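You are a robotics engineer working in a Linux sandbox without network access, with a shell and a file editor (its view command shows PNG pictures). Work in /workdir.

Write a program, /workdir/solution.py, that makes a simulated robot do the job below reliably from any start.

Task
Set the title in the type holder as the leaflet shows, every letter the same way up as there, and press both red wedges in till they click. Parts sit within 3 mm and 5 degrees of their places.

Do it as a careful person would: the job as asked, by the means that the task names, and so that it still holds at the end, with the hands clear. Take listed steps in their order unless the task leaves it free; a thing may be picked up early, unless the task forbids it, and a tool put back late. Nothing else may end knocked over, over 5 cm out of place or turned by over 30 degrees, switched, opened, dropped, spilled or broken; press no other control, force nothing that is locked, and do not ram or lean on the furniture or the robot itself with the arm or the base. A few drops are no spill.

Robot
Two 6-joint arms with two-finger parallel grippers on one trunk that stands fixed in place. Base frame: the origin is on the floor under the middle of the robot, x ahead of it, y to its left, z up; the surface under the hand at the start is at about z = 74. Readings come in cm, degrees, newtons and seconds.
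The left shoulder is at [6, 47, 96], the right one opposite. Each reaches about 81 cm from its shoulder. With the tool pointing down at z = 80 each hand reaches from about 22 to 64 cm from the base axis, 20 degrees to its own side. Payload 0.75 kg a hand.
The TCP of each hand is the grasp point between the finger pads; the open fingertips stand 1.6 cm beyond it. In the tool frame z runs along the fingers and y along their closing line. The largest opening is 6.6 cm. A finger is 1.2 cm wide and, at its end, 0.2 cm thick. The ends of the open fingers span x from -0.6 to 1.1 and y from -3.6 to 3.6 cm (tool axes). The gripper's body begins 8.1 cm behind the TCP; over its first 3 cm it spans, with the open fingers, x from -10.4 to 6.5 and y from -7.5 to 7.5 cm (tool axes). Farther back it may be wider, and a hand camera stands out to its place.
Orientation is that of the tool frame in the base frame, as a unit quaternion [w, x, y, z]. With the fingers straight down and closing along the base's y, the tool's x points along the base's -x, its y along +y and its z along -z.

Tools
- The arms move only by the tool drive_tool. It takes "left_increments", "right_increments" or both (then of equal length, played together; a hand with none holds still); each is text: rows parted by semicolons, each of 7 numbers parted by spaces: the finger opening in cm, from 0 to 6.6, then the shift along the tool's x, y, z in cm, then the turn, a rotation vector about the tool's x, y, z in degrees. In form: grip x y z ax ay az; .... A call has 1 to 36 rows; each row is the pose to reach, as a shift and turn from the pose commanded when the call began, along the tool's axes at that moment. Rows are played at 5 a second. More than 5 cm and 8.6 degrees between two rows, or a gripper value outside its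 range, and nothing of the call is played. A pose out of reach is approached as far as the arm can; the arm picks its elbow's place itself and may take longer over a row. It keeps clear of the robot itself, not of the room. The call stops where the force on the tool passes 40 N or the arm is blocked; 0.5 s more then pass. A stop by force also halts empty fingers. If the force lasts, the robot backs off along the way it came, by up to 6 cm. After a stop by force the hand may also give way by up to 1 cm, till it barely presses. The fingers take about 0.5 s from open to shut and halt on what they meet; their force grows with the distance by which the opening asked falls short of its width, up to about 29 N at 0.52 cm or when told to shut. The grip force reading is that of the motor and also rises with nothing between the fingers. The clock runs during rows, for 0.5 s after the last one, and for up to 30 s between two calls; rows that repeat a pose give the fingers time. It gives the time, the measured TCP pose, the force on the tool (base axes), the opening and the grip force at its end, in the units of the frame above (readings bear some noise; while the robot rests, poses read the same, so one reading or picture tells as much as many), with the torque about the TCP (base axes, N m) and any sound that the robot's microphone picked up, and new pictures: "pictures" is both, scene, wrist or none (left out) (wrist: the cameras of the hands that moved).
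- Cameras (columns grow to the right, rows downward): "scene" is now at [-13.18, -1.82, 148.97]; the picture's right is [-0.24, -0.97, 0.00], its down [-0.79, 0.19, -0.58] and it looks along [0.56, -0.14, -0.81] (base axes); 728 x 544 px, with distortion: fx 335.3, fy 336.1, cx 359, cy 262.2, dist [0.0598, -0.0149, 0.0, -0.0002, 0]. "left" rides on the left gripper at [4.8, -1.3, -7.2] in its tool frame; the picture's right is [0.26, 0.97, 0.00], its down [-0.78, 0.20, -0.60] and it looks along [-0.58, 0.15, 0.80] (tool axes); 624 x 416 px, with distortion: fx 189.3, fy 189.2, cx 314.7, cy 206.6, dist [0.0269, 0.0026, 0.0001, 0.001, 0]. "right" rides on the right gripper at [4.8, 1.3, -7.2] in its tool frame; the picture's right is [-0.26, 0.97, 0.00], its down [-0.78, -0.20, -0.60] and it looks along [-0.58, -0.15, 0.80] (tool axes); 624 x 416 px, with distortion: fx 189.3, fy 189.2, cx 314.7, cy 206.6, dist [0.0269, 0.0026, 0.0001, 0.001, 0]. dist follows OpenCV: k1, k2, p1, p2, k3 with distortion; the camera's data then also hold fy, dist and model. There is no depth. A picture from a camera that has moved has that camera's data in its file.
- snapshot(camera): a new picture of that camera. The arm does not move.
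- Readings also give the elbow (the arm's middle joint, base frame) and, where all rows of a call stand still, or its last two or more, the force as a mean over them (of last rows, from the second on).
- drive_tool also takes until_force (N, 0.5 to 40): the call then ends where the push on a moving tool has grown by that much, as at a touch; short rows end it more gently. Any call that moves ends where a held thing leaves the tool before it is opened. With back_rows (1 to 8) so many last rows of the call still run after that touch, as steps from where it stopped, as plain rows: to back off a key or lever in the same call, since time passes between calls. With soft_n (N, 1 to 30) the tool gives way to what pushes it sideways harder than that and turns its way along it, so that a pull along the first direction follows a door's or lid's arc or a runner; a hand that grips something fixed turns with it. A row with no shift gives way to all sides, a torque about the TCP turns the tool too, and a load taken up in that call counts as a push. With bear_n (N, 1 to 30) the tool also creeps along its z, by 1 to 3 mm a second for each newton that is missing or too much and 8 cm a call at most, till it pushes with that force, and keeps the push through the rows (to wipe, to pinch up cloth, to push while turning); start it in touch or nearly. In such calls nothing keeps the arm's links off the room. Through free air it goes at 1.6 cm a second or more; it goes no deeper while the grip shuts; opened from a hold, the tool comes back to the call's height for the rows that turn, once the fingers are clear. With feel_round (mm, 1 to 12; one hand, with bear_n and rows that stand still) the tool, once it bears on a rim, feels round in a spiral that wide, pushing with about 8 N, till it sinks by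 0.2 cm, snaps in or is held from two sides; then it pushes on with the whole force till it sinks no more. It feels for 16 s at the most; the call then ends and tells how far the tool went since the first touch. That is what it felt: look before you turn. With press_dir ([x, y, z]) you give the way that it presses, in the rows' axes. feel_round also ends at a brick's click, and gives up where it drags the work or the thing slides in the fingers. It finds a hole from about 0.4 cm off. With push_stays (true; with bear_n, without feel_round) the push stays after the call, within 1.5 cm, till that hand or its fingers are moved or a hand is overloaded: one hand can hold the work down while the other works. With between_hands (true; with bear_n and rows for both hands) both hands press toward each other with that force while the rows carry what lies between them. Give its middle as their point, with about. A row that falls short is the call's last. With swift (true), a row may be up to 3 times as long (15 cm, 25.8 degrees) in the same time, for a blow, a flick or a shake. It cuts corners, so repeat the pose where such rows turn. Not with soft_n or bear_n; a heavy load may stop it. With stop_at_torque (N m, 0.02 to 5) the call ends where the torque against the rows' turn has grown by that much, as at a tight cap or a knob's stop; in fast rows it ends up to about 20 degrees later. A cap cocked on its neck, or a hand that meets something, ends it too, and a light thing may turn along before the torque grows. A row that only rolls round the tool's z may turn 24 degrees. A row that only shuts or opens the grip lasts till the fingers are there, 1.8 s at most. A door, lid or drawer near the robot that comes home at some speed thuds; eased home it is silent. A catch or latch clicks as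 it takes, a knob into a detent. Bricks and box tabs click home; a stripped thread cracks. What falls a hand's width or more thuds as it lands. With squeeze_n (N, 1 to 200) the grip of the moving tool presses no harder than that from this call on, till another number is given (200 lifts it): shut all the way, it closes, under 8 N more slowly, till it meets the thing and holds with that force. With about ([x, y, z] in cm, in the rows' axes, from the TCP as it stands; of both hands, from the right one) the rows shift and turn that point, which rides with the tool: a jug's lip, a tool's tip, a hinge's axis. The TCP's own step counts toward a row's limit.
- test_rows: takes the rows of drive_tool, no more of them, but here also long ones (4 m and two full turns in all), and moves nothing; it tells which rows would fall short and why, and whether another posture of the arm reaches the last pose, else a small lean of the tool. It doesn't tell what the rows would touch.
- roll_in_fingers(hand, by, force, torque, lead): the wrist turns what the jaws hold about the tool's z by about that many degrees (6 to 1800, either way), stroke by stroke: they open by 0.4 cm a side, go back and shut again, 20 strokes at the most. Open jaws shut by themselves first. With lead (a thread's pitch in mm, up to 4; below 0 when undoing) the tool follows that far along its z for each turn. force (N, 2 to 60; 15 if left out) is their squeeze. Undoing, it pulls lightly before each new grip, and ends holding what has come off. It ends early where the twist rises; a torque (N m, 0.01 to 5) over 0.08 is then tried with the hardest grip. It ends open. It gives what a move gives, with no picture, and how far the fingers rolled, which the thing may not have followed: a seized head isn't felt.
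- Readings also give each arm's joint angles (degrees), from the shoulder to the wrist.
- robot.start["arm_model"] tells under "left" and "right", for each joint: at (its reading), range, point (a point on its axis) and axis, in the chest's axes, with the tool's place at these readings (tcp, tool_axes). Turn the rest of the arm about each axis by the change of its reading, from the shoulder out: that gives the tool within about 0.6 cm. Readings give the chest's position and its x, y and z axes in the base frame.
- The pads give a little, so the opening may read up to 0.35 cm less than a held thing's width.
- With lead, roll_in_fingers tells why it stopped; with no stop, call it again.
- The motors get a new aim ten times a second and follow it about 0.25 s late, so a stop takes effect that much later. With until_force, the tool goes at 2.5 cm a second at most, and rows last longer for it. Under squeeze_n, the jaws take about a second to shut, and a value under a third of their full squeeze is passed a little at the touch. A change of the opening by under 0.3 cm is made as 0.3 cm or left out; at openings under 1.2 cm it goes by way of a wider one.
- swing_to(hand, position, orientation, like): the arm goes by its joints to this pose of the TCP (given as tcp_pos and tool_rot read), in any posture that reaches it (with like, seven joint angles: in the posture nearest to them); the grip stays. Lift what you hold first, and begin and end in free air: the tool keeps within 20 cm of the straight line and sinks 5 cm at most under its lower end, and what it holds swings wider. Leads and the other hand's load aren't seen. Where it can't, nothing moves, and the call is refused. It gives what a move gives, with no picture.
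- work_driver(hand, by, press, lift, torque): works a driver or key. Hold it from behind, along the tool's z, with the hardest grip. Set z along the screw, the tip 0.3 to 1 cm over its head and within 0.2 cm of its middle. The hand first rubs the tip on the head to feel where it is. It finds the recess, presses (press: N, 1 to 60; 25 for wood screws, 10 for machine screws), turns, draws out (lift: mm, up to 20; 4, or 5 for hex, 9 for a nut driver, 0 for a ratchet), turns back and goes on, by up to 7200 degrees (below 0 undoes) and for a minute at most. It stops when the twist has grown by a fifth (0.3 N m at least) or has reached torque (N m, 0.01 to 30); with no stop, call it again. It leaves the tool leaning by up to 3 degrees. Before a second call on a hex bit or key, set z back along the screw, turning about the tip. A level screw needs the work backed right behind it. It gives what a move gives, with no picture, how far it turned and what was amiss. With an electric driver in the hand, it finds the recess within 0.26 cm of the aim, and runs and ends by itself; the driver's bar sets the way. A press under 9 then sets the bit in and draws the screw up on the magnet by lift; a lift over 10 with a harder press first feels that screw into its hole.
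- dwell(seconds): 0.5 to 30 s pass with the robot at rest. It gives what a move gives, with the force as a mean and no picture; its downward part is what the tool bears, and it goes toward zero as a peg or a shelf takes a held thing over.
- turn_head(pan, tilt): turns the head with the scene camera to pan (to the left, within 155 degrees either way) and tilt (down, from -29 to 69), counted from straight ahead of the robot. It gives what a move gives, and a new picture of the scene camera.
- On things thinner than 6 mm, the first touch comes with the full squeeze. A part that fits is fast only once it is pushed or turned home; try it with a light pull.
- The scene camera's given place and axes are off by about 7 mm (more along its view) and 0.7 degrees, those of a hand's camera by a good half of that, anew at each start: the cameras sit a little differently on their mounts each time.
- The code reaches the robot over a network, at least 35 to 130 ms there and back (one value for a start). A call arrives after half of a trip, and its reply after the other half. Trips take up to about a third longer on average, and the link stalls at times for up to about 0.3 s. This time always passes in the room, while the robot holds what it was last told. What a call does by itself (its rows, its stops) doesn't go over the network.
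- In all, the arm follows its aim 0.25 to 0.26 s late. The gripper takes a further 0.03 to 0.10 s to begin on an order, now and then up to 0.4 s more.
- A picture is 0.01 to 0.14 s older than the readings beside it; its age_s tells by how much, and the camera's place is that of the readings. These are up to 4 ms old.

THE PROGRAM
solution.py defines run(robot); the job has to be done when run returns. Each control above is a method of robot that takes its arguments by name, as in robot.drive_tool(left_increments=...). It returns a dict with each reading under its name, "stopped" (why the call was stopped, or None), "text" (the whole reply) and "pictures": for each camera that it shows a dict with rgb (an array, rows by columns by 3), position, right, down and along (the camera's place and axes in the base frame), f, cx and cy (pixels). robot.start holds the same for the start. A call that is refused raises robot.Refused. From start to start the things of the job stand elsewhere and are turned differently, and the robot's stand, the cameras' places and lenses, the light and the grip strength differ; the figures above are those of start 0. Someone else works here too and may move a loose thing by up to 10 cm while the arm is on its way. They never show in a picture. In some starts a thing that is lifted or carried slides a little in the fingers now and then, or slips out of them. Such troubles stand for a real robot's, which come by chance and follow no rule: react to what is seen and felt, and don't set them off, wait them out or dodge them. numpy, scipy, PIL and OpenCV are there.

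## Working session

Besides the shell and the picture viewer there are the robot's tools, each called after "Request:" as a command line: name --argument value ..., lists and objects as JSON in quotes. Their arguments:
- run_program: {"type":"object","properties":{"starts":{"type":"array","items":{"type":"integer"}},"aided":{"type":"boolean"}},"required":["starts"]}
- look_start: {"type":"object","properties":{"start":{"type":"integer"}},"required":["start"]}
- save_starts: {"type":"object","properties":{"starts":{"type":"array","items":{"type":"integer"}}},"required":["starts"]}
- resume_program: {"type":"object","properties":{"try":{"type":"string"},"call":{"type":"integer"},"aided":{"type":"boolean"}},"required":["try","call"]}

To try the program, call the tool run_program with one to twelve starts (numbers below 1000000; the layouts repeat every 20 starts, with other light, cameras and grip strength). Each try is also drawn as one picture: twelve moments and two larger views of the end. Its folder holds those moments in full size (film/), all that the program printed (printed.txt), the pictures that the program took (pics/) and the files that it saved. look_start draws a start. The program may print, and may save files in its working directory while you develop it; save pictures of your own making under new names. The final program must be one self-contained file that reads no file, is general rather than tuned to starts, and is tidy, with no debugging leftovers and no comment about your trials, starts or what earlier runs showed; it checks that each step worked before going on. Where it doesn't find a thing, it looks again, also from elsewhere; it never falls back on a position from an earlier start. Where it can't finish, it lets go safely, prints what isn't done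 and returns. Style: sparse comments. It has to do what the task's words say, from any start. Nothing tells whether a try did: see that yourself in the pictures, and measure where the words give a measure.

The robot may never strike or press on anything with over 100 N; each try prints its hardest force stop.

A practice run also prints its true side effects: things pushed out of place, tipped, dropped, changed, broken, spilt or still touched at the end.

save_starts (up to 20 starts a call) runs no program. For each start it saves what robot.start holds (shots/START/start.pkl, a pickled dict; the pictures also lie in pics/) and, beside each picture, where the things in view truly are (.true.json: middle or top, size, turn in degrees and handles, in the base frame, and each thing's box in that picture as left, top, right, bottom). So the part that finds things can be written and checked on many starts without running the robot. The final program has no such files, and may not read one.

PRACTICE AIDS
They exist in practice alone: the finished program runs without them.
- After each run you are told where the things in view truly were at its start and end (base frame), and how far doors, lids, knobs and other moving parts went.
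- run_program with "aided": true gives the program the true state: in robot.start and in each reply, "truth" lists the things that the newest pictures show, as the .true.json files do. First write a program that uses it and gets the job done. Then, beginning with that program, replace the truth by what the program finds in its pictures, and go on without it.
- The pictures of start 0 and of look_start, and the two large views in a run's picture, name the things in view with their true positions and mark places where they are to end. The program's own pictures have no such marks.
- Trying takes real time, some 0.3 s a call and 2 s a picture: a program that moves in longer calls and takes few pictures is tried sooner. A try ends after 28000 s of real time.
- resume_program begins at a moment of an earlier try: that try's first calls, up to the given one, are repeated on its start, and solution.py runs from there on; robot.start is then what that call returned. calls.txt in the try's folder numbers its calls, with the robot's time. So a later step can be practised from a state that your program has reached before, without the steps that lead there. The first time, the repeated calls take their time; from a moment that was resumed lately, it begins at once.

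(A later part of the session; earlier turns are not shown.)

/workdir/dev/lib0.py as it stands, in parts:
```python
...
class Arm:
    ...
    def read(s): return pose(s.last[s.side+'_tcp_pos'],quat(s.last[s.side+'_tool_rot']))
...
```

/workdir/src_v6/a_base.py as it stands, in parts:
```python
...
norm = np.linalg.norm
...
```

```bash
cd /workdir; sed -n 381,740p src/g_job.py; cat src/z_run.py
```

```text
    def recognise(self, part, view):
        """Finds a listed part again at about its place and lists it anew; None if it is not there."""
        self.loose.remove(part)
        seen = []
        if part.upright and not part.on_holder() and view.camera[2, 2] < -0.75:
            seen = [p for p in self.note_parts(view, part.middle, 5) if p in self.loose and p.apart(part.middle) < 2]
        if not seen:
            starts = [pose((x, y, 0)) @ part.pose for x in (-0.45, 0, 0.45) for y in (-0.45, 0, 0.45)]
            seen = [refine([among(view, self.parts(), part.middle)], part.kind, starts, (0.6, 0.6, 0.15, 2, 2, 10))]
            say('  relocated', seen)  # DBG
            if seen[0].gain < (150 if seen[0].score > 0.4 else 400):
                return None
            seen[0].sure = part.sure and seen[0].score > 0.65
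            self.loose += seen
        return seen[0] if seen[0].kind == part.kind else None

    # ------------------------------------------------------------ moving about

    def park(self):
        arm, self.active = self.active, None
        if arm:
            self.route(arm, hand_pose((-15, 30 * arm.sign, 17), 70 * arm.sign, 15), hold=0)

    def travel(self, arm, goal, **options):
        if self.active is not arm:
            self.park()
        self.active = arm
        self.route(arm, goal, **options)

    def room(self, arm, q):
        return min(self.table.headroom(arm.tool_at(q), self.parts()), arm.chain.leeway(q), 0.6)

    def route(self, arm, goal, **options):
        """Goes to a pose by a way that keeps above the things on the table."""
        for clearance in (8.3, 12):
            start, best = arm.tool(), None
            first = arm.line(lifted(start, clearance - start[2, 3]), speed=2) if start[2, 3] < clearance - 0.3 else []
            q = first[-1] if first else arm.q
            for back, up in ((0, 0), (0, 3), (6, 2), (12, 4)):
                path = arm.sweep(q, goal)
                if back or up:
                    path = arm.sweep(q, pose((-back, 0, up)) @ arm.tool_at(path[len(path) // 2]))
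                    path += arm.sweep(path[-1], goal)
                room = min(self.room(arm, p) for p in path)
                room -= sum(self.table.intrusion(arm.tool_at(p), 6.6) for p in path)
                if best is None or room > best[0] + 0.3:
                    best = room, path
                if room > 0.5:
                    break
            if arm.follow(first + best[1], **options):
                return
        raise Stopped(goal)

    def look_from(self, arm, T):
        self.travel(arm, T, grip=6.6, hold=2, picture=True)
        return arm.look()

    # ------------------------------------------------------------ handling

    def held(self):
        return Part(self.grasp.kind, self.active.tool() @ self.in_hand)

    def hand_for(self, T):
        return T @ inv(self.in_hand)

    def short_of(self, T):
        return (T - self.held().pose)[:3, 3]

    def approach(self, part, grasp):
        """Brings the open fingers over the part and looks again; returns it, or None if it is not there."""
        arm, hover = grasp.arm, grasp.hover(part.pose)
        self.travel(arm, lifted(pose(hover) @ part.pose @ grasp.tool, 2), grip=grasp.opening or 4.5, hold=0)
        for _ in range(3):
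            arm.move(pose(hover) @ part.pose @ grasp.tool, speed=1.5, hold=2, picture=True)
            seen = self.recognise(part, arm.look())
            if seen is None:
                return None
            if part.kind in SYMMETRIC and (inv(part.pose) @ seen.pose)[0, 0] < 0:
                turned = Part(seen.kind, seen.pose @ flat(0, 0, 0, 180), seen.score, seen.gain, seen.sure)
                self.loose[self.loose.index(seen)] = turned
                seen = turned
            shift, turn, part = seen.apart(part.middle), norm(untwist(inv(part.pose) @ seen.pose)[3:]), seen
            if turn > 15 or np.isinf(arm.strain(part.pose @ grasp.tool)):
                return None
            if shift < 0.7 and turn < 5:
                break
        return part

    def pick(self, part, grasp, for_slot):
        """Takes the part up; False if that did not work."""
        arm = grasp.arm
        arm.tag = 'pick ' + part.kind  # DBG
        part = self.approach(part, grasp)
        if part is None or (for_slot and not part.sure):
            return False
        hover, goal = grasp.hover(part.pose), part.pose @ grasp.tool
        up = hover / norm(hover)
        arm.move(pose(hover - 1.5 * up) @ goal, speed=1)
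        arm.creep((goal - arm.tool())[:3, 3] + 0.45 * up)
        for _ in range(4):
            if arm.creep((goal - arm.tool())[:3, 3] * [0.7, 0.7, 1]) or (arm.tool() - goal)[2, 3] < 0.15:
                break
        offset = (inv(arm.tool()) @ part.pose - inv(grasp.tool))[:3, 3] * [1, 0, 1]
        arm.fingers(0, rows=3)
        say('  gripped', arm.gap, (arm.tool() - goal)[:3, 3])  # DBG
        self.loose.remove(part)
        if abs(arm.gap + 0.04 - grasp.span) > (0.19 if part.sure else 0.7):
            arm.relax(grasp.opening)
            return False
        self.grasp, arm.load = grasp, arm.gap
        self.in_hand = self.as_taken = pose(offset) @ inv(grasp.tool)
        rise = CARRY - part.corners[:, 2].min()
        arm.move(lifted(arm.tool(), rise), speed=1.2, hold=2, picture=True, touching=True)
        self.check_hold(arm.look())
        return True

    def check_hold(self, view):
        """Measures how the part sits in the fingers."""
        part = Part(self.grasp.kind, view.tool @ self.as_taken)
        pivot = part.pose @ self.grasp.pivot

        def slid(shifts, turns):
            starts = [pivot @ pose((x, 0, 0), (0, turn, 0)) @ inv(pivot) @ part.pose for x in shifts for turn in turns]
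            return refine([view], part.kind, starts, (0.4, 0.06, 0.25, 0.7, 4, 1), pivot)

        seen = slid([0], [0])
        if seen.score < 0.65:
            seen, turned = slid([0, -0.4, 0.4], [0]), slid([0], [-30, -15, 15, 30])
            if turned.score > max(0.72, seen.score + 0.1):
                seen = turned
        say('  held', untwist(inv(part.pose) @ seen.pose), '%.2f' % seen.score)  # DBG
        if seen.score > 0.45:
            self.in_hand = inv(view.tool) @ seen.pose

    def touch_down(self, T):
        """Lowers the held part till it stands."""
        for _ in range(9):
            if self.active.creep(-np.clip(-self.short_of(T)[2], 0.35, 0.8) * UP):
                if self.short_of(T)[2] > -0.2 or self.active.force[2] > 5:
                    break
        say('  down at', -self.short_of(T))  # DBG

    def let_go(self, opening):
        arm, part = self.active, self.held()
        rise = part.corners[:, 2].max() + 2.2 - apply(arm.tool(), TIP)[2]
        self.grasp = None
        arm.relax(opening)
        arm.move(lifted(arm.tool(), rise), speed=1, hold=2, picture=True)
        return arm.look()

    def put_down(self, T):
        arm, grasp = self.active, self.grasp
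        arm.tag = 'put ' + grasp.kind  # DBG
        self.travel(arm, self.hand_for(lifted(T, CARRY)), hold=0)
        arm.move(self.hand_for(lifted(T, 1.4)), speed=1.5, hold=2, picture=True)
        self.check_hold(arm.look())
        self.touch_down(T)
        self.last_at = self.held().middle
        self.note_parts(self.let_go(grasp.opening), self.last_at, 5)

    def set_aside(self):
        """Puts whatever is held down on a free spot of the table."""
        part = self.held()
        planner = Planner(self, None, part)
        self.put_down(min(planner.stops(part.stance), key=lambda T: planner.cost(self.grasp, T) + effort(part.pose, T)))

    def drag(self, part, grasp, goal):
        """Sets the shut fingertips on a part and draws it toward the goal."""
        arm, shift = grasp.arm, (goal - part.pose)[:3, 3]
        arm.tag = 'drag ' + part.kind  # DBG
        self.failed.append(goal @ grasp.tool)
        part = self.approach(part, grasp)
        if part is None:
            return
        self.loose.remove(part)
        touch = part.pose @ grasp.tool
        arm.fingers(0, rows=3)
        arm.move(lifted(touch, 0.5), speed=1)
        for _ in range(5):
            if arm.creep((touch - arm.tool())[:3, 3] * [0.7, 0.7, 0] - 0.45 * UP):
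                break
        for _ in range(9):
            rest = (touch - arm.tool())[:3, 3] * [1, 1, 0] + shift
            if norm(rest) < 0.3 or norm(arm.force) > 18:
                break
            arm.creep(0.6 * rest / norm(rest) - 0.2 * UP * (arm.force[2] < 4))
        arm.relax(0)
        arm.move(lifted(arm.tool(), 3), speed=1, touching=True)

    def enter_row(self, entry):
        """Lowers the held part between the walls of its row. False if it stays on top of them."""
        arm, rim = self.active, RIM - FLOOR
        arm.move(self.hand_for(lifted(entry, 2.8)), speed=1.2, hold=2, picture=True)
        view = arm.look()
        self.check_hold(view)
        holder = self.locate_holder(view, held=[self.held()])
        if holder is not None:
            entry = pose(apply(holder, entry[:3, 3]) - entry[:3, 3]) @ entry
        arm.move(self.hand_for(lifted(entry, rim + 0.9)), speed=0.7)
        arm.creep(self.short_of(lifted(entry, rim + 0.35)))
        sway = 0.35
        for _ in range(9):
            blocked = arm.creep(np.maximum(self.short_of(entry), (-1, -1, -0.75)))
            if blocked and self.short_of(entry)[2] < -0.3:
                arm.wiggle(self.short_of(entry) * [1, 1, 0], np.array([sway, 0, 0]))
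                sway += 0.2
            off = -self.short_of(entry)
            say('  enter', off, blocked, arm.force)  # DBG
            if off[2] < 0.3 or sway > 0.7:
                break
        return off[2] < 0.6 and abs(off[0]) < 0.25

    def close_up(self, slot):
        """Slides the held part along the row till it and those before it move no farther."""
        for _ in range(5):
            before = self.short_of(slot.pose)[1]
            self.active.creep(np.array([0, -0.5, 0]))
            if self.short_of(slot.pose)[1] < before + 0.2 and before > -0.25:
                break
        say('  in at', -self.short_of(slot.pose), self.active.force)  # DBG

    def press_home(self):
        """Pushes the held wedge down, keeping it upright, till it clicks."""
        arm = self.active
        clicks, anchor = arm.clicks, arm.tool()[:3, 3] - [0, 0.05, 0]
        for _ in range(20):
            astray = (anchor - arm.tool()[:3, 3]) * [1, 1, 0]
            if arm.clicks > clicks or norm(astray) > 0.5 or norm(arm.force) > 37:
                break
            if not arm.bear_down(2.5, 0.7 * astray):
                break
            say('  press', self.held().pose[:3, 3], arm.force)  # DBG

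    def insert(self, slot, entry):
        arm, grasp = self.active, self.grasp
        arm.tag = 'insert ' + grasp.kind  # DBG
        self.travel(arm, self.hand_for(lifted(entry, CARRY - FLOOR)), hold=0)
        for aside in (0, 0, 0.2, -0.2):
            clicks = arm.clicks
            if self.enter_row(pose((aside, 0, 0)) @ entry):
                if slot.kind != 'wedge':
                    self.close_up(slot)
                    break
                if arm.clicks == clicks:
                    self.press_home()
            if slot.kind == 'wedge' and arm.clicks > clicks:
                break
            arm.relax(0)
            arm.load = grasp.span
            arm.move(lifted(arm.tool(), 3.5), speed=1, touching=True)
        else:
            self.failed.append(entry @ grasp.tool)
            self.disturbed = True
            return
        part = Part(slot.kind, pose((0, -self.short_of(entry)[1], 0)) @ entry)
        view = self.let_go(grasp.span + 0.7)
        slot.lookout, self.last_at = (arm, arm.tool()), part.middle
        if slot.kind != 'wedge':
            self.confirm(slot, part, view)
        elif arm.clicks > clicks:
            slot.part = part

    def confirm(self, slot, part, view):
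        """Counts the part as set if it is seen to stand in its slot."""
        slot.part, self.last_at = None, part.middle
        view = among(self.align(view, [part]), self.parts(), part.middle)
        starts = [pose((0, y, 0)) @ part.pose for y in (0, -0.4, 0.4)]
        seen = refine([view], slot.kind, starts, (0.15, 0.5, 0.1, 1, 1, 1))
        say('  SET', seen, untwist(inv(slot.pose) @ seen.pose))  # DBG
        if seen.score < 0.45 or seen.gain < 450 or not slot.holds(seen):
            say('TROUBLE not confirmed')  # DBG
            seen = self.inspect(slot.kind, part.middle, [part.middle])
        if seen and slot.holds(seen):
            slot.part = Part(slot.kind, pose((0, seen.middle[1] - part.middle[1], 0)) @ part.pose)
        elif seen:
            self.loose.append(seen)

    def review(self):
        """Checks the open end of each row, where something may have been knocked over."""
        self.disturbed = False
        for slot in reversed(self.slots):
            if slot.part and any(empty.before is slot for empty in self.empty_slots()):
                self.confirm(slot, slot.part, self.look_from(*slot.lookout))

    # ------------------------------------------------------------ the whole

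    def empty_slots(self):
        return [slot for slot in self.slots if not slot.part]

    def next_leg(self):
        """What lies on the holder goes first, else a part for the next slot."""
        slots = {slot.kind: slot for slot in reversed(self.empty_slots())}
        wanted = self.empty_slots()[0].kind
        parts = [p for p in self.loose if p.on_holder()] or [p for p in self.loose if p.kind == wanted]
        legs = [Planner(self, slots[part.kind], part).leg() for part in parts]
        cost, part, grasp, goal = min(legs, key=lambda leg: leg[0]); say('PLAN', '%.1f' % cost, part, grasp, goal is not None and Part(part.kind, goal))  # DBG
        return min(legs, key=lambda leg: leg[0])[1:]

    def advance(self):
        """Brings one part a leg nearer to its slot."""
        part, grasp, goal = self.next_leg()
        self.last_at = part.middle
        self.disturbed |= part.on_holder()
        if grasp is None:
            self.loose.remove(part)
            return
        for_slot = Part(part.kind, goal).on_holder()
        if not grasp.opening:
            self.drag(part, grasp, goal)
        elif not self.pick(part, grasp, for_slot):
            say('TROUBLE not picked')  # DBG
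            self.failed.append(part.pose @ grasp.tool)
        elif for_slot:
            self.insert(self.empty_slots()[0], goal)
        else:
            self.visited.append(part.pose)
            self.put_down(goal)

    def step(self):
        lost = [kind for kind in WIDTH if self.missing(kind) > 0]
        if self.grasp:
            self.set_aside()
        elif lost:
            self.search(lost[0], self.last_at)
        elif self.disturbed and not any(part.on_holder() for part in self.loose):
            self.review()
        else:
            self.advance()

    def work(self):
        best, steps = len(self.slots), 0
        while self.empty_slots():
            if len(self.empty_slots()) < best:
                best, steps, self.failed, self.visited = len(self.empty_slots()), 0, [], []
            steps += 1
            if steps > 50:
                raise Trouble('too many tries have failed')
            try:
                self.step()
            except Dropped:
                fallen = self.held()
                self.last_at, self.grasp, self.active.load = fallen.middle, None, None
                self.disturbed |= fallen.on_holder()
                say('TROUBLE dropped at', self.last_at, self.active.tag)  # DBG
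            except Stopped as stop:
                say('TROUBLE stopped')  # DBG
                self.failed.append(stop.goal)

    def give_up(self):
        """Puts down what is held and takes the hand away."""
        for step in (lambda: self.grasp and self.set_aside(), self.park):
            try:
                step()
            except (Trouble, self.robot.Refused) as trouble:
                print('While letting go:', trouble)


def run(robot):
    job = Job(robot)
    try:
        job.prepare()
        job.work()
        job.park()
        print('The title is set and both wedges have clicked.')
    except Exception as trouble:
        say(traceback.format_exc())  # DBG
        job.give_up()
        print('Stopped: %s. Not set: %s.' % (trouble, ', '.join(slot.kind for slot in job.empty_slots()) or 'nothing'))
    pickle.dump(SHOTS, open('shots.pkl', 'wb'))  # DBG
```

```bash
cd /workdir; cat src/d_arm.py; cat src/f_table.py
```

```text
# ---------------------------------------------------------------- arms

class Trouble(Exception):
    """A step did not work."""


class Stopped(Trouble):
    def __init__(self, goal):
        super().__init__('an arm was stopped on its way')
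        self.goal = goal


class Dropped(Trouble):
    """The part has left the fingers."""


class Calibration:
    """Kalman filter over the holder's pose and, for each arm, joint offsets, sag and camera mount."""
    PART = {'left': slice(6, 24), 'right': slice(24, 42)}

    def __init__(self):
        arm = [1.0, 1.2, 1.5, 2, 2.5, 3] + [0.01, 0.4, 0.4, 0.4, 0.4, 0.01] + [0.04, 0.04, 0.08, 0.2, 0.2, 0.1]
        self.x = np.zeros(42)
        self.P = spread(1.5, 1.5, 0.5, 0.05, 0.05, 3, *arm, *arm)
        self.origin = np.eye(4)

    def holder(self):
        return self.origin @ twist(self.x[:6])

    def linearise(self, view):
        """The holder as this view should see it, and how that depends on the state."""
        arm = view.arm
        tool, J = arm.chain.forward(view.q + arm.offsets(view.q))
        X = inv(tool @ arm.mount()) @ self.holder()
        to_tool = np.kron(np.eye(2), tool[:3, :3].T)
        joints = -adjoint(inv(arm.mount() @ X)) @ to_tool @ J
        A = np.eye(6, 42)
        A[:, self.PART[arm.side]] = np.hstack([joints, joints * arm.chain.levers(view.q), -adjoint(inv(X))])
        return X, A, 0.06 ** 2 * joints @ joints.T

    def doubt(self, view):
        _, A, noise = self.linearise(view)
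        return A @ self.P @ A.T + 4 * noise + spread(0.08, 0.08, 0.08, 0.2, 0.2, 0.2)

    def learn(self, view, T, info):
        seen, before = inv(view.camera) @ T, self.x.copy()
        blur_of_fit = inv(info + 1e-3 * np.eye(6)) + spread(0.02, 0.02, 0.04, 0.15, 0.15, 0.05)
        self.P[6:, 6:] += np.kron(np.eye(2), spread(*[0.03] * 6, *[0] * 12))
        for _ in range(3):
            X, A, noise = self.linearise(view)
            gain = self.P @ A.T @ inv(A @ self.P @ A.T + noise + blur_of_fit)
            self.x = before + gain @ (untwist(inv(X) @ seen) + A @ (self.x - before))
        self.P -= gain @ A @ self.P
        view.camera, view.tool = view.arm.camera_at(view.q), view.arm.tool_at(view.q)
        return view.camera @ seen


class Arm:
    """Moves the true tool in the holder's frame: the commands make up for joint offsets, droop and friction."""
    STIFFNESS = np.array([2, 4.3, 4, 0.96, 1.1, 0.25])  # N m a degree

    def __init__(self, robot, side, calibration):
        self.robot, self.side, self.calibration = robot, side, calibration
        self.sign = 1 if side == 'left' else -1
        self.chain = Chain(robot.start, side)
        self.absorb(robot.start)
        self.command = self.reading
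        self.grip, self.load, self.clicks, self.gains = min(self.gap, 6.6), None, 0, np.ones(3)
        self.nominal_mount = self.base_mount = inv(self.reading) @ View(robot.start['pictures'][side]).camera
        # Per joint: reading - command = lag . (1, lever, -direction of travel)
        self.lag = np.array([[0, 0, 0.25], [-0.6, 1.05, 0.78], [0.2, 0.3, 0.48],
                             [0, 0.8, 0.16], [0, 0.2, 0.1], [0, 0, 0.3]])
        self.lag_doubt = np.array([spread(0.2, 0.1, 0.15)] * 6)

    def absorb(self, reply):
        self.reply = reply
        w, x, y, z = reply[self.side + '_tool_rot']
        self.reading = pose(reply[self.side + '_tcp_pos'], Rotation.from_quat([x, y, z, w]).as_rotvec(degrees=True))
        self.q = self.chain.inverse(self.reading, np.array(reply[self.side + '_joint angles'])[Chain.JOINTS])
        self.gap = reply[self.side + '_finger_gap']
        self.force = np.array(reply[self.side + '_ft_force'], float)

    def offsets(self, q):
        x = self.calibration.x[Calibration.PART[self.side]]
        return x[:6] + x[6:12] * self.chain.levers(q)

    def mount(self):
        return self.base_mount @ twist(self.calibration.x[Calibration.PART[self.side]][12:])

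    def tool_at(self, q):
        return inv(self.calibration.holder()) @ self.chain.forward(q + self.offsets(q))[0]

    def camera_at(self, q):
        return self.tool_at(q) @ self.mount()

    def tool(self):
        return self.tool_at(self.q)

    def joints_for(self, T, near=None):
        q = self.chain.inverse(self.calibration.holder() @ T, near)
        return q - self.offsets(q)

    def strain(self, T):
        """How awkward a pose is for this arm; infinite out of reach."""
        if not 24 < norm(self.chain.wrist(self.calibration.holder() @ T)) < 60.3:
            return np.inf
        q = self.joints_for(T)
        room = np.minimum(q - self.chain.limits[:, 0], self.chain.limits[:, 1] - q)
        if q[2] < 28 or room.min() < 1 or room[5] < 12 or q[4] < 12 or abs(q[3]) > 100:
            return np.inf
        return max(0, 7 - room[1]) / 3 + max(0, 30 - q[4]) / 10 + max(0, 35 - room[5]) / 30

    def lag_terms(self, q, direction):
        return np.c_[np.ones(6), self.chain.levers(q), -direction]

    def drive(self, poses, grips, picture=False, **options):
        rows = [' '.join('%.4f' % v for v in (grip, *untwist(inv(self.command) @ T))) for T, grip in zip(poses, grips)]
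        if picture:
            options['pictures'] = 'wrist'
        self.absorb(self.robot.drive_tool(**{self.side + '_increments': ';'.join(rows)}, **options))
        self.grip = grips[-1]
        whole = not self.reply['stopped'] and 'out of reach' not in self.reply['text']
        self.command = poses[-1] if whole else self.reading
        heard = [line for line in self.reply['text'].splitlines() if line.startswith('heard')]
        self.clicks += any('snap' in line or 'click' in line for line in heard) - any('pop' in line for line in heard)
        if not whole or heard: say('   !!', self.reply['time_s'], heard, self.reply['stopped'], [l for l in self.reply['text'].split('\n') if 'reach' in l])  # DBG
        if self.load is not None and self.gap < self.load - 0.8:
            raise Dropped('a part slipped out of the fingers')
        return whole

    def line(self, *goals, speed=3.0):
        """Joint path along straight lines through the goals; speed in cm a row."""
        here, path = self.tool(), [self.q]
        for goal in goals:
            shift, turn = goal[:3, 3] - here[:3, 3], untwist(inv(here) @ goal)[3:]
            for s in ease(max(norm(shift) / speed, norm(turn) / 6.5)):
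                path.append(self.joints_for(pose(s * shift) @ here @ pose(turn=s * turn), path[-1]))
            here = goal
        return path[1:]

    def sweep(self, q, goal, speed=3.0):
        """Joint path that turns the joints evenly and changes the tool's height evenly."""
        start, end, path = self.tool_at(q), self.joints_for(goal), []
        for s in ease(max(norm((goal - start)[:3, 3]) / speed, np.abs(end - q).max() / 7)):
            between = q + s * (end - q)
            T = self.tool_at(between)
            T[2, 3] = start[2, 3] + s * (goal[2, 3] - start[2, 3])
            path.append(self.joints_for(T, between))
        return path

    def follow(self, path, grip=None, hold=1, touching=False, picture=False, **options):
        """Plays a joint path. False if it was cut short."""
        grip, before, goal = self.grip if grip is None else grip, self.q, path[-1]
        directions = np.clip(np.diff([self.q] + path, axis=0) / 0.03, -1, 1)
        directions = [directions[0], *directions, *[directions[-1]] * hold]
        commands = self.evened([self.aim(q, d) for q, d in zip([self.q] + path + [goal] * hold, directions)])
        whole = True
        while commands and whole:
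            count = 36 if len(commands) <= 36 else 30
            batch, commands = commands[:count], commands[count:]
            whole = self.drive(batch, [grip] * len(batch), picture and not commands, **options)
        if whole and not touching:
            self.learn_lag(goal, directions[-1], norm(goal - before))
        G = self.tool_at(goal); say('   mv', self.side[0], 't%.0f' % self.reply['time_s'], G[:3, 3], 'err', (self.tool() - G)[:3, 3], '%.1f' % norm(untwist(inv(self.tool()) @ G)[3:]), 'F', self.reply[self.side + '_ft_force'], 'g', self.gap)  # DBG
        return whole

    def move(self, *goals, speed=3.0, **options):
        return self.follow(self.line(*goals, speed=speed), **options)

    def aim(self, q, direction):
        """The command that brings the joints to q when they arrive in this direction."""
        return self.chain.within_limits(q - (self.lag_terms(q, direction) * self.lag).sum(1))

    def evened(self, commands):
        """Splits rows that are longer than a row may be."""
        rows = [self.command]
        for T in commands:
            last, step = rows[-1], untwist(inv(rows[-1]) @ T)
            n = int(max(norm(step[:3]) / 4.8, norm(step[3:]) / 8.3)) + 1
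            rows += [last @ twist(step * i / n) for i in range(1, n + 1)]
        return rows[1:]

    def learn_lag(self, goal, direction, travel):
        for j, terms in enumerate(self.lag_terms(goal, direction)):
            P = self.lag_doubt[j]
            P += spread(0.02 + 0.002 * min(travel, 60), 0, 0.01)
            if abs(direction[j]) == 1:
                gain = P @ terms / (terms @ P @ terms + 0.05 ** 2)
                self.lag[j] += gain * np.clip(self.q[j] - goal[j], -0.6, 0.6)
                P -= np.outer(gain, terms @ P)

    def nudged(self, command, shift):
        """The command with the wrist, which has little friction, turned for the level part of a shift.

        Also returns the height that is still to be made up by the arm.
        """
        length = self.chain.hand_length
        rest, x, y = np.linalg.solve(np.c_[UP, self.tool()[:3, :2]], shift)
        turn = np.degrees(np.clip([-y, x, 0], -0.9, 0.9) / (length + 2))
        return command @ pose((0, 0, -length), turn) @ pose((0, 0, length)), rest

    def glide(self, *commands, rows=2):
        poses = [self.command]
        for command in commands:
            command = self.chain.within_limits(self.chain.inverse(command, self.q))
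            last, step = poses[-1], untwist(inv(poses[-1]) @ command)
            poses += [last @ twist(step * (i + 1) / rows) for i in range(rows)]
        poses = self.evened(poses[1:] + poses[-1:])
        return self.drive(poses, [self.grip] * len(poses))

    def creep(self, shift):
        """Carries a descent on by a small shift; True if something holds the hand up."""
        here = self.tool()
        command, rest = self.nudged(self.command, shift)
        self.glide(lifted(command, min(rest, 0)), rows=int(norm(shift) / 0.35) + 1)
        say('   creep', shift, 'err', (self.tool() - here)[:3, 3] - shift, 'F', self.force)  # DBG
        return (self.tool() - here)[2, 3] - shift[2] > 0.2 and self.force[2] > 2.7

    def wiggle(self, middle, sway):
        self.glide(*(self.nudged(self.command, middle + s * sway)[0] for s in (1, -1, 0)), rows=3)

    def bear_down(self, newtons, shift):
        """Adds to a straight downward push, while the wrist makes a small level shift."""
        torques = np.degrees(self.chain.forward(self.q)[1][2]) / 100 * -newtons
        before, after = (self.chain.forward(self.q + step)[0] for step in (0, torques / self.STIFFNESS))
        return self.glide(self.nudged(after @ inv(before) @ self.command, shift)[0])

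    def relax(self, grip, **options):
        """Takes the push out of the joints, then sets the fingers."""
        rows, self.load = self.evened([self.aim(self.q, np.zeros(6))] * 2), None
        return self.drive(rows + rows[-1:] * 2, [self.grip] * len(rows) + [grip] * 2, **options)

    def swing(self, T):
        q = self.joints_for(T)
        self.command = self.chain.forward(q)[0]
        x, y, z, w = Rotation.from_matrix(self.command[:3, :3]).as_quat().tolist()
        self.absorb(self.robot.swing_to(hand=self.side, position=self.command[:3, 3].tolist(),
                                        orientation=[w, x, y, z], like=np.insert(q, 2, 0).tolist()))

    def fingers(self, grip, rows=2, **options):
        return self.drive([self.command] * rows, [grip] * rows, **options)

    def look(self):
        if self.side not in (self.reply.get('pictures') or {}):
            self.absorb(self.robot.snapshot(camera=self.side))
        view = View(self.reply['pictures'][self.side], self.gains)
        view.arm, view.q, view.gap, view.whole = self, self.q, self.gap, view.free
        view.camera, view.tool = self.camera_at(self.q), self.tool()
        pieces = both_fingers([FINGER[0], np.vstack([FINGER[0][4:], FINGER[1], FINGER_ROOT])], self.gap)
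        view.tag = getattr(self, 'tag', ''); SHOTS.append(dict(side=self.side, reply=self.reply, q=self.q, camera=view.camera, tool=view.tool, gains=self.gains, mount=self.mount(), holder=self.calibration.holder(), tag=getattr(self, 'tag', '')))  # DBG
        return view.without([apply(view.tool, piece) for piece in pieces])


def finger_outline(view):
    """Sub-pixel points where the dark fingers stand against a light background."""
    grey = view.img.mean(2)
    light = np.percentile(grey[280:400, 290:335], 80)
    dark = np.median(grey[view.free < view.whole])
    blobs = ndimage.label(grey < (light + dark) / 2)[0]
    mask = np.isin(blobs, blobs[-20][blobs[-20] > 0]).astype(np.uint8)
    contours = cv2.findContours(mask, cv2.RETR_EXTERNAL, cv2.CHAIN_APPROX_NONE)[0]
    if not contours:
        return np.zeros((0, 2))
    points = np.vstack(contours)[:, 0]
    normals = np.stack([cv2.Sobel(blur(grey, 1), -1, *d)[points[:, 1], points[:, 0]] for d in ((1, 0), (0, 1))], 1)
    normals /= norm(normals, axis=1, keepdims=True) + 1e-9
    across = points[:, None] + np.arange(-3, 3.1, 0.25)[:, None] * normals[:, None]
    profile = ndimage.map_coordinates(grey, across.T[::-1], order=1, mode='nearest').T
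    inside, outside = profile[:, :2].mean(1), profile[:, -2:].mean(1)
    shift = 3.125 - 0.25 * (profile - inside[:, None]).sum(1) / (outside - inside + 1e-6)
    u, v = (points - view.K[:2, 2]).T
    near_tips = (np.abs(u) < 90) & (v < 30)
    good = (outside > 0.85 * light) & (np.abs(shift) < 1.5) & (np.abs(u) < 250) & (v < 180)
    return (points + shift[:, None] * normals)[good & (near_tips | (np.arange(len(u)) % 6 == 0))]


def calibrate_mount(arm):
    """Finds where the camera sits on the hand from the outline of the fingers at three openings."""
    shots = []
    for grip in (6.6, 4.2, 2.5):
        arm.fingers(grip, picture=True)
        view = arm.look()
        shots.append((view, finger_outline(view)))
    if min(len(points) for _, points in shots) < 60:
        return False

    def misfit(x):
        rows = []
        for view, points in shots:
            distances = []
            for piece in both_fingers(FINGER, view.gap):
                hull = view.outline(inv(arm.nominal_mount @ twist(x)), piece)
                normals = (np.roll(hull, -1, 0) - hull)[:, ::-1] * [1, -1]
                normals /= norm(normals, axis=1, keepdims=True) + 1e-9
                distances.append((points @ normals.T - (hull * normals).sum(1)).max(1))
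            rows.append(np.min(distances, 0))
        return np.concatenate(rows)

    x, trust = np.zeros(6), inv(spread(*[0.15] * 6))
    for scale in np.repeat([10, 3, 1, 0.5], 6):
        rest = misfit(x)
        J = np.stack([(misfit(x + d) - rest) / 0.005 for d in 0.005 * np.eye(6)], 1)
        weighted = J.T / (1 + (rest / scale) ** 2)
        x -= np.linalg.solve(weighted @ J + trust, weighted @ rest + trust @ x)
    agreeing = np.mean(np.abs(misfit(x)) < 0.6)
    say('mount', arm.side, x, '%.2f' % agreeing, len(rest))  # DBG
    if agreeing > 0.55:
        arm.base_mount = arm.nominal_mount @ twist(x)
    return agreeing > 0.55


class Table:
    """What the head camera shows round the holder: the galleys, and how high the hand has to stay."""
    STEP, HALF, TALL = 0.5, np.array([36, 56]), 8.7

    def __init__(self, view):
        self.galleys = self.seek_galleys(view)
        img, seen = view.rectify(np.eye(4), self.HALF, self.STEP)
        self.x, self.y = x, y = np.meshgrid(*(np.arange(-h, h + 0.1, self.STEP) for h in self.HALF), indexing='ij')
        shades = blur(tone(img), 0.7)
        edges = np.hypot(cv2.Sobel(shades, -1, 1, 0), cv2.Sobel(shades, -1, 0, 1)).max(2) / 8 > 0.07
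        self.off_holder = np.minimum(np.maximum(np.abs(x) - 4.8, np.abs(y) - 9), np.hypot(x - x.clip(0, 11), y) - 1)
        self.off_galleys = np.min([self.outside(g, x, y) for g in self.galleys] + [x * 0 + 99], 0)
        near_parts = np.min([self.outside(g, x - dx, y) for g in self.galleys for dx in (0, 2.5)] + [x * 0 + 99], 0)
        foreign = (edges | (seen == 0)) & (self.off_holder > 2.8) & (near_parts > 2)
        self.off_foreign = ndimage.distance_transform_edt(~foreign) * self.STEP
        backdrop = np.where(foreign & (x > 13), x, 99).min(0)
        self.floor = np.max([np.where(self.off_holder < 2, 3, np.where(self.off_galleys < 2.5, 2, 1.2)),
                             self.TALL * (self.off_foreign < 2),
                             4 * (x + 1 - ndimage.minimum_filter1d(backdrop, 7))], 0)

    @staticmethod
    def outside(galley, x, y):
        u, v = np.tensordot(galley[:2, :2].T, [x - galley[0, 3], y - galley[1, 3]], 1)
        return np.maximum(np.abs(u) - GALLEY[0], np.abs(v) - GALLEY[1])

    def seek_galleys(self, view):
        template = np.zeros((51, 33, 2), np.float32)
        template[4:-4, 4:-4] = -1, 0.5
        found, plane = [], pose((0, 0, GALLEY[2]))
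        for turn in range(-90, 90, 4):
            img, seen = view.rectify(plane @ flat(0, 0, 0, turn), (48, 48), self.STEP)
            score = correlate(tone(img), seen, blur(template, 0.7))
            for i, j in np.argwhere((score > 0.6) & (score == ndimage.maximum_filter(score, 15))):
                shift = (np.array([i, j]) + [25, 16]) * self.STEP - 48
                found.append((score[i, j], flat(0, 0, 0, turn) @ pose((*shift, 0))))
        galleys = []
        for _, T in sorted(found, key=lambda f: -f[0]):
            if 12 < norm(T[:2, 3]) < 40 and all(norm((T - g)[:2, 3]) > 11 for g in galleys):
                galleys.append(T)
                say('galley', '%.2f' % _, T[:2, 3], '%.0f' % yaw_of(T))  # DBG
        return galleys[:2]

    def at(self, layer, x, y):
        return ndimage.map_coordinates(layer, (np.array([x, y]).reshape(2, -1) + self.HALF[:, None]) / self.STEP,
                                       order=0, mode='nearest')

    def within(self, x, y):
        """Whether a spot is clear of things that do not belong to the job."""
        return self.at(self.off_foreign, x, y)[0] > 1 or self.at(self.off_galleys, x, y)[0] < 0

    def intrusion(self, tool, gap):
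        """The share of the fingers that reaches in among foreign things."""
        points = apply(tool, np.vstack(both_fingers([FINGER[0][[2, 3, 7, 9]]], gap)))
        return np.mean((self.at(self.off_foreign, *points[:, :2].T) < 1.5) & (points[:, 2] < self.TALL))

    def settle(self, part):
        """A part that lies about flat beside the holder is brought to the height of the table or its galley."""
        off = self.at(self.off_galleys, *part.middle[:2])[0]
        middle = np.ptp(apply(part.stance, BOX[part.kind])[:, 2]) / 2
        rise = min((z + middle - part.middle[2] for z in [0] * int(off > -1.5) + [GALLEY[2]] * int(off < 1.5)), key=abs)
        if part.on_holder() or abs(rise) > 0.7 or tilt_of(part.pose @ inv(part.stance)) > 14:
            return part
        return Part(part.kind, lifted(part.pose, rise), part.score, part.gain)

    def headroom(self, tool, parts):
        """How far the gripper's body stays above what it must not touch."""
        points = apply(tool, HAND)
        floor = self.at(self.floor, *points[:, :2].T)
        if parts:
            tops = np.array([(*part.middle[:2], part.corners[:, 2].max() + 0.8) for part in parts])
            floor = np.maximum(floor, ((norm(points[:, None, :2] - tops[:, :2], axis=2) < 4) * tops[:, 2]).max(1))
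        return (points[:, 2] - floor).min()
```

```bash
cd /workdir; cat drops.sh lv.sh lg.sh st.sh; grep -n -E "press|insert wedge|stopped|TROUBLE|enter" runs/028_start222/log.txt | tail -70 | cut -c1-150
```

```text
#!/bin/bash
# drops.sh lift carry tilt maxn weights : solution.py with forced drops
cd /workdir; (cat src/[a-z]_*.py; echo "LIFT,CARRY_P,TILT,MAXN,WEIGHT=$1,$2,$3,$4,dict($5)"; cat dev/drop.py) > solution.py; python3 -m py_compile solution.py
#!/bin/bash
# lv.sh run : compact log
grep -nvE "^   (mv|creep)|holder \[|^  seen|^  held|^  press" /workdir/runs/$1/log.txt | sed 's/, None, 1.3//; s/ q0.00\/0)//; s/wedge/w/g; s/spacer/sp/g; s/  */ /g; s/ \[[-0-9. ]*\]$//' | cut -c1-${2:-130}
#!/bin/bash
# lg.sh run-glob : trouble-related log lines
for r in /workdir/runs/$1*; do echo "== $(basename $r) $(grep -c PLAN $r/log.txt) legs"; grep -E "${2:-TROUBLE|INSPECT|FORCED|!!.*(stopped|reach|pop)|Error|Trouble}" $r/log.txt | cut -c1-${3:-150}; done
#!/bin/bash
for r in /workdir/runs/$1*; do echo $(basename $r) forced $(grep -c FORCED $r/log.txt) drops $(grep -c "TROUBLE dropped" $r/log.txt) legs $(grep -c PLAN $r/log.txt) notpicked $(grep -c "not picked" $r/log.txt) insp $(grep -c INSPECT $r/log.txt) none $(grep INSPECT $r/log.txt | grep -c None) rough $(grep PLAN $r/log.txt | grep -c array) drags $(grep PLAN $r/log.txt | grep -c ", 0)>") unconf $(grep -c "not confirmed" $r/log.txt) stops $(grep -c "TROUBLE stopped" $r/log.txt); done
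359:TROUBLE dropped at [-2.53  3.07  6.9 ] insert wedge
385:TROUBLE dropped at [-10.85  -0.02   7.03] put wedge
463:  enter [-0.09  0.03  0.58] False [-2.9  2.7  1.7]
465:  enter [-0.02 -0.12  0.28] True [-2.1  2.9  3.6]
466:  press [2.21 5.64 1.22] [1.7 0.9 8.2]
467:  press [2.21 5.64 1.22] [-2.6  3.2 10.3]
468:  press [2.22 5.63 1.21] [-2.9  5.1 15.8]
469:  press [2.22 5.64 1.22] [-6.7  6.4 16.3]
470:  press [2.19 5.64 1.21] [-3.9  3.3 17.9]
471:  press [2.19 5.64 1.21] [-0.3  2.5 19.4]
472:  press [2.18 5.65 1.21] [-1.9  3.8 20.9]
474:  press [2.19 5.71 1.12] [ 0.5  2.8 24.7]
514:  enter [0.16 0.07 0.93] False [-1.  -0.9  0.6]
516:  enter [0.05 0.01 0.29] False [-1.2 -1.3  2.5]
540:  enter [0.02 0.04 0.82] False [0.7 0.8 0.5]
542:  enter [ 0.03 -0.05  0.08] False [-0.9 -1.   2. ]
585:TROUBLE dropped at [-7.16  0.62  6.1 ] insert E
659:  enter [ 0.05 -0.06  0.68] False [-1.9 -1.1  1.3]
661:  enter [-0.01 -0.01  0.03] False [-0.4 -1.5  0.5]
686:  enter [-0.02  0.02  0.84] False [-2.7 -2.6  0.6]
688:  enter [0.01 0.02 0.23] False [-0.9 -0.6  1. ]
715:  enter [-0.09 -0.05  0.63] False [-2.8  2.   0.5]
717:  enter [-0.05 -0.15  0.19] False [-4.9  4.6  2.4]
741:  enter [ 0.23 -0.11  1.77] False [ 5.  -3.3 -0.1]
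743:  enter [-0.06 -0.01  1.54] False [-4.6  3.6  0.2]
745:  enter [ 0.11 -0.19  1.11] False [-0.3  0.3  1.6]
747:  enter [-0.06 -0.09  0.33] False [ 0.4 -1.9  1.5]
749:  enter [-0.05  0.08  0.06] False [-6.4  5.4  3.9]
819:  enter [0.22 0.17 1.95] False [-1.8 -1.7 -0.1]
821:  enter [0.25 0.14 1.81] False [1.9 1.6 1.7]
823:  enter [ 0.04 -0.06  1.3 ] False [-1.3 -0.8  1.3]
825:  enter [-0.03 -0.12  0.45] False [-0.4 -0.2  0.8]
827:  enter [ 0.05 -0.18  0.15] False [-2.7 -4.   5.1]
828:  press [-2.18  5.54  1.17] [-5.8 -5.2  8.7]
829:  press [-2.18  5.54  1.17] [-5.2 -4.   9.6]
830:  press [-2.18  5.54  1.17] [-0.5 -1.2 14.4]
831:  press [-2.18  5.54  1.18] [ 1.2  0.9 16.1]
832:  press [-2.17  5.54  1.17] [-4.8 -4.8 18.3]
833:  press [-2.18  5.54  1.17] [ 1.6  0.  21.4]
834:  press [-2.19  5.54  1.17] [-0.9 -0.4 21.4]
835:  press [-2.18  5.54  1.16] [ 2.6  1.5 26.3]
836:  press [-2.18  5.53  1.16] [ 2.4  2.1 29.8]
837:  press [-2.2   5.53  1.16] [ 0.1  0.7 30. ]
838:  press [-2.21  5.52  1.16] [ 0.7  2.3 32.2]
839:  press [-2.21  5.52  1.16] [ 0.2  1.3 33.7]
840:  press [-2.22  5.51  1.15] [ 0.1  0.6 36.6]
841:   !! 1480.1 [] stopped in row 3 (right hand): the force on the tool passed its limit at 41 N (the readings are from after the stop); the commande
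849:  enter [-0.07 -0.08  0.98] False [-2.3 -2.4  3.1]
851:  enter [ 0.02 -0.15  0.11] False [-2.3 -1.9  1.5]
852:  press [-2.18  5.61  1.08] [-0.8 -2.8  6.2]
853:  press [-2.17  5.61  1.07] [-0.5 -2.9  8.6]
854:  press [-2.17  5.61  1.08] [-4.1 -3.7 10.3]
855:  press [-2.16  5.61  1.07] [-0.5 -1.7 13.6]
856:  press [-2.16  5.61  1.06] [ 0.2 -0.4 16.4]
857:  press [-2.18  5.6   1.06] [ 3.7  3.5 17.1]
858:  press [-2.19  5.58  1.06] [ 2.9  0.9 20.5]
859:  press [-2.21  5.57  1.06] [ 4.1  3.2 21.8]
860:  press [-2.23  5.57  1.05] [ 1.   0.1 24. ]
861:  press [-2.23  5.56  1.05] [ 3.5  2.6 25.3]
862:  press [-2.21  5.57  1.02] [ 4.1  3.6 25.5]
863:  press [-2.22  5.56  1.01] [ 9.4  7.5 33.6]
864:  press [-2.23  5.56  1.01] [ 3.1  3.2 33.1]
865:  press [-2.23  5.55  1.01] [ 6.9  7.8 35. ]
866:   !! 1510.1 [] stopped in row 3 (right hand): the force on the tool passed its limit at 44 N (the readings are from after the stop); the commande
874:  enter [-0.11 -0.07  0.35] False [-1.3 -3.2  5.7]
876:  enter [-0.08 -0.04  0.34] True [-9.5 -9.5  7.7]
878:  enter [-0.04  0.    0.35] True [-10.8 -13.3  14.2]
879:  press [-2.06  5.75  1.34] [-10.8 -14.3  17.2]
880:  press [-2.06  5.76  1.34] [-14.1 -14.5  18.3]
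882:  press [-2.12  5.67  0.95] [-7.5 -8.8 17.8]
```

```bash
cd /workdir; cat > dev/wp.py <<'EOF'
import glob,re,sys
import numpy as np
rows=[]
for f in sorted(glob.glob('runs/0[12]*_start*/log.txt')):
    if f<'runs/019': continue
    L=open(f).read().split('\n'); cur=[]; out=[]
    for l in L:
        if l.startswith('  press'):
            v=[float(x) for x in re.findall(r'-?\d+\.?\d*',l)]
            cur.append(v)
        elif '!!' in l and cur is not None and 'snap' in l:
            cur.append('snap')
        elif l.startswith('   mv') or l.startswith('PLAN'):
            if cur: out.append(cur); cur=[]
    for c in out:
        p=[v for v in c if v!='snap']
        if not p: rows.append((f[5:-8],0,0,0,0,0,0,True)); continue
        p=np.array(p)
        rows.append((f[5:-8],len(p),p[0,0],p[0,1],p[0,2],p[-1,1],np.linalg.norm(p[:,3:],axis=1).max(),'snap' in c, p[-1,2]))
for r in rows:
    if not r[7] or r[6]>27 or r[1]>10: print(r[0],r[1],*['%.2f'%x for x in r[2:7]],r[7:])
ok=[r for r in rows if r[7] and r[1]]
print(len(rows),len(ok))
a=np.array([r[1:7] for r in ok]); print(np.percentile(a,[0,10,50,90,100],axis=0).round(2))
for s in (1,-1):
    b=a[a[:,1]*s>0]; print(s,np.corrcoef(b[:,2],b[:,5])[0,1], b.mean(0).round(2))
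EOF
python3 dev/wp.py
```

```text
020_start47 12 0.03 -0.06 0.12 -0.08 29.84 (True, np.float64(-0.03))
020_start47 11 0.10 -0.11 0.24 -0.15 30.52 (True, np.float64(0.14))
020_start50 9 0.06 -0.15 0.06 -0.13 28.05 (True, np.float64(-0.08))
021_start79 15 0.07 -0.14 0.16 -0.12 34.98 (True, np.float64(0.09))
024_start94 11 -0.04 -0.17 0.04 -0.20 25.84 (True, np.float64(-0.13))
024_start95 10 0.06 -0.17 0.16 -0.22 27.29 (True, np.float64(0.03))
025_start100 12 -2.24 5.52 1.08 5.52 29.70 (True, np.float64(0.88))
025_start102 11 2.18 5.66 1.12 5.67 25.74 (True, np.float64(1.03))
025_start108 9 2.13 5.68 1.02 5.72 28.91 (True, np.float64(0.88))
025_start108 10 -2.18 5.63 1.05 5.71 27.02 (True, np.float64(0.94))
026_start110 14 2.05 5.72 1.26 5.69 33.98 (True, np.float64(0.88))
026_start110 12 -2.16 5.55 1.02 5.54 26.29 (True, np.float64(0.87))
027_start203 11 -2.18 5.70 1.02 5.68 25.74 (True, np.float64(0.88))
027_start218 17 2.08 5.40 0.80 5.49 39.89 (False, np.float64(0.42))
027_start218 12 2.07 5.48 0.98 5.52 37.15 (False, np.float64(0.41))
027_start218 9 2.39 5.60 1.52 5.58 39.35 (False, np.float64(1.44))
028_start221 11 2.17 5.65 1.11 5.72 32.73 (True, np.float64(1.0))
028_start222 13 -2.18 5.54 1.17 5.51 36.61 (False, np.float64(1.15))
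028_start222 14 -2.18 5.61 1.08 5.55 36.52 (False, np.float64(1.01))
028_start222 3 -2.06 5.75 1.34 5.67 27.28 (True, np.float64(0.95))
028_start228 17 2.18 5.42 0.90 5.43 37.67 (True, np.float64(0.66))
126 121
[[ 3.000e+00 -2.240e+00 -2.400e-01 -1.100e-01 -2.900e-01  1.190e+01]
 [ 4.000e+00 -2.170e+00 -1.300e-01  6.000e-02 -1.400e-01  1.447e+01]
 [ 7.000e+00  1.000e-02  5.530e+00  9.700e-01  5.520e+00  2.029e+01]
 [ 1.000e+01  2.180e+00  5.700e+00  1.170e+00  5.700e+00  2.682e+01]
 [ 1.700e+01  2.220e+00  5.770e+00  1.410e+00  5.800e+00  3.767e+01]]
1 -0.0671790750188032 [ 7.56  1.26  3.19  0.69  3.19 21.44]
-1 0.022684628263162608 [ 7.02 -1.25  3.2   0.66  3.19 19.96]
```

```bash
cd /workdir; ls runs | grep -E "^02[78]" | tr '\n' ' '; echo; grep -n -B14 -A3 -m1 "press \[2.08" runs/027_start218/log.txt | cut -c1-170; echo ...; grep -nE "press|!!|PLAN.*wedge|  held|gripped" runs/027_start218/log.txt | awk -F: '$1>380 && $1<640' | cut -c1-130 | head -80
```

```text
027_start200 027_start203 027_start206 027_start209 027_start212 027_start215 027_start217 027_start218 028_start221 028_start222 028_start224 028_start226 028_start228 028_start231 028_start233 028_start239 
405-   mv l t741 [-11.44   0.24   8.48] err [ 0.03  0.04 -0.22] 0.3 F [0.7, 0.0, -2.2] g 2.07
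406-  held [ 0.   -0.11  0.07 -1.35 -0.    0.02] 0.92
407-   mv l t754 [2.19 6.73 8.45] err [0.08 0.03 0.14] 0.2 F [-6.8, 5.2, 0.9] g 2.07
408-   mv l t755 [2.19 6.73 6.97] err [-0.05 -0.07 -0.07] 0.4 F [1.2, -1.0, 1.4] g 2.07
409-  held [-0.   -0.11 -0.01 -0.66 -0.    0.05] 0.53
410-  holder [ 0.07  0.11  0.08  0.13 -0.28 -0.12] 0.79 1.5
411-   mv l t757 [2.22 6.79 6.28] err [-0.03 -0.06  0.05] 0.2 F [0.2, -1.4, 0.6] g 2.07
412-   creep [ 0.04  0.05 -0.59] err [0.01 0.07 0.04] F [ 0.9 -0.3  1. ]
413-   creep [-0.02 -0.07 -0.75] err [0.01 0.08 0.13] F [-0.2  0.8  3.1]
414-  enter [-0.    0.08  0.85] False [-0.2  0.8  3.1]
415-   creep [ 0.   -0.08 -0.75] err [ 0.02 -0.03  0.72] F [-2.9  5.2 11.8]
416-  enter [ 0.02 -0.2   0.79] True [-3.1  3.1 12.9]
417-   creep [-0.02  0.2  -0.75] err [ 0.03 -0.32  0.71] F [-10.9   7.5  14.8]
418-  enter [-0.13 -0.36 -0.14] True [ 2.9 -4.   5.1]
419:  press [2.08 5.4  0.8 ] [ 2.3 -4.6  7.2]
420-  press [2.07 5.37 0.79] [ 0.3 -1.3 10.6]
421-  press [2.06 5.38 0.77] [ 0.  -2.5 12.5]
422-  press [2.07 5.37 0.77] [-1.  -2.2 15.2]
...
382:  held [-0.03 -0.23  0.07 -3.11  0.09  0.  ] 0.70
385:  held [-0.   -0.04 -0.05 -1.26  0.05 -0.01] 0.70
396:PLAN 4.5 wedge(-10.7 0.3 -0.11 89 q0.31/1161!) <wedge ('l', 90, 35, None, 1.3)> wedge(2.2 5.7 0.92 0 q0.00/0)
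404:  gripped 2.07 [ 0.06 -0.15  0.06]
406:  held [ 0.   -0.11  0.07 -1.35 -0.    0.02] 0.92
409:  held [-0.   -0.11 -0.01 -0.66 -0.    0.05] 0.53
419:  press [2.08 5.4  0.8 ] [ 2.3 -4.6  7.2]
420:  press [2.07 5.37 0.79] [ 0.3 -1.3 10.6]
421:  press [2.06 5.38 0.77] [ 0.  -2.5 12.5]
422:  press [2.07 5.37 0.77] [-1.  -2.2 15.2]
423:  press [2.06 5.38 0.77] [ 1.2 -3.1 17.1]
424:  press [2.07 5.38 0.77] [-0.3 -2.7 21. ]
425:  press [2.09 5.39 0.74] [ 6.2 -6.9 22.4]
426:  press [2.16 5.4  0.69] [ 5.3 -6.  24. ]
427:  press [2.16 5.41 0.69] [ 3.4 -3.4 25.7]
428:  press [2.15 5.5  0.67] [ 3.4 -4.6 27.8]
429:  press [2.14 5.5  0.67] [-0.8 -2.7 28.6]
430:  press [2.14 5.5  0.66] [-1.2 -1.1 31.8]
431:  press [2.13 5.49 0.66] [ 6.2 -6.  32. ]
432:  press [2.14 5.5  0.44] [ 0.4 -3.2 31.4]
433:  press [2.13 5.5  0.44] [-2.2 -1.8 34.3]
434:  press [2.12 5.5  0.43] [ 6.  -4.9 35.5]
435:  press [2.11 5.49 0.42] [ 4.2 -3.7 39.5]
438:  held [-0.   -0.24 -0.02 -0.11 -0.   -0.  ] 0.52
452:  press [2.07 5.48 0.98] [ 1.5 -1.7  2.7]
453:  press [2.07 5.39 0.72] [ 4.4 -6.9  3.1]
454:  press [2.08 5.35 0.58] [ 5.7 -7.9  6.5]
455:  press [2.09 5.35 0.53] [ 1.1 -5.4  8.3]
456:  press [2.1  5.37 0.43] [ 2.  -6.2 12.1]
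457:  press [2.11 5.39 0.44] [ 3.6 -7.4 14.5]
458:  press [2.11 5.4  0.44] [  5.6 -10.   18.2]
459:  press [2.13 5.44 0.43] [-0.3 -5.9 22.6]
460:  press [2.14 5.46 0.43] [ 4.1 -9.8 23.9]
461:  press [2.15 5.46 0.42] [  6.5 -10.3  28. ]
462:  press [2.17 5.5  0.41] [ 0.3 -7.4 33.1]
463:  press [2.18 5.52 0.41] [  3.3 -11.4  35.2]
466:  held [-0.   -0.1   0.03  1.45 -0.   -0.08] 0.62
476:  press [2.39 5.6  1.52] [-12.3  10.7  17.9]
477:  press [2.38 5.6  1.52] [-11.5  10.2  18.6]
478:  press [2.39 5.59 1.51] [-14.   11.9  22. ]
479:  press [2.37 5.58 1.51] [-9.4  8.2 23.7]
480:  press [2.37 5.58 1.5 ] [-13.5  11.1  24.2]
481:  press [2.36 5.57 1.48] [-9.   8.2 29.5]
482:  press [2.37 5.56 1.48] [-13.1  10.7  30. ]
483:  press [2.35 5.58 1.44] [-11.8  10.5  33.3]
484:  press [2.34 5.58 1.44] [-12.3  10.4  35.9]
487:  held [ 0.   -0.02  0.04  3.06  0.01  0.02] 0.52
495:  press [2.12 5.58 0.9 ] [-0.4 -1.1  3. ]
496:  press [2.11 5.55 0.86] [-0.7 -2.4  4.3]
497:  press [2.11 5.54 0.8 ] [ 3.5 -4.1  6.3]
498:  press [2.12 5.48 0.56] [ 0.8 -3.8  7.4]
499:  press [2.12 5.49 0.55] [ 1.6 -4.2 10.9]
500:  press [2.13 5.49 0.53] [ 2.6 -5.3 12.4]
501:   !! 869.9 ['heard: snap'] None []
502:  press [2.19 5.5  0.44] [ 4.2 -6.4 15.8]
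511:  gripped 2.41 [-0.05 -0.01 -0.03]
513:  held [-0.    0.   -0.12  0.18  0.    0.11] 0.97
516:  held [-0.    0.   -0.13  0.18  0.   -0.02] 0.87
532:  gripped 2.41 [-0.05  0.22  0.12]
534:  held [ 0.   -0.01  0.    0.16 -0.    0.12] 0.67
537:  held [-0.    0.05 -0.01  1.11  0.01  0.19] 0.82
558:  gripped 2.45 [-0.05  0.12 -0.11]
560:  held [ 0.03 -0.02 -0.    0.76  0.08 -0.19] 0.74
563:  held [ 0.03 -0.02 -0.03  0.88  0.09 -0.13] 0.62
587:  gripped 2.45 [-0.29 -0.06 -0.11]
589:  held [-0.03 -0.02 -0.08  0.21 -0.06  0.04] 0.95
613:  gripped 2.24 [ 0.06 -0.11  0.07]
615:  held [ 0.01 -0.06 -0.02 -0.05 -0.04 -0.64] 0.83
618:  held [ 0.08 -0.02 -0.01  0.05 -0.02 -1.47] 0.73
```

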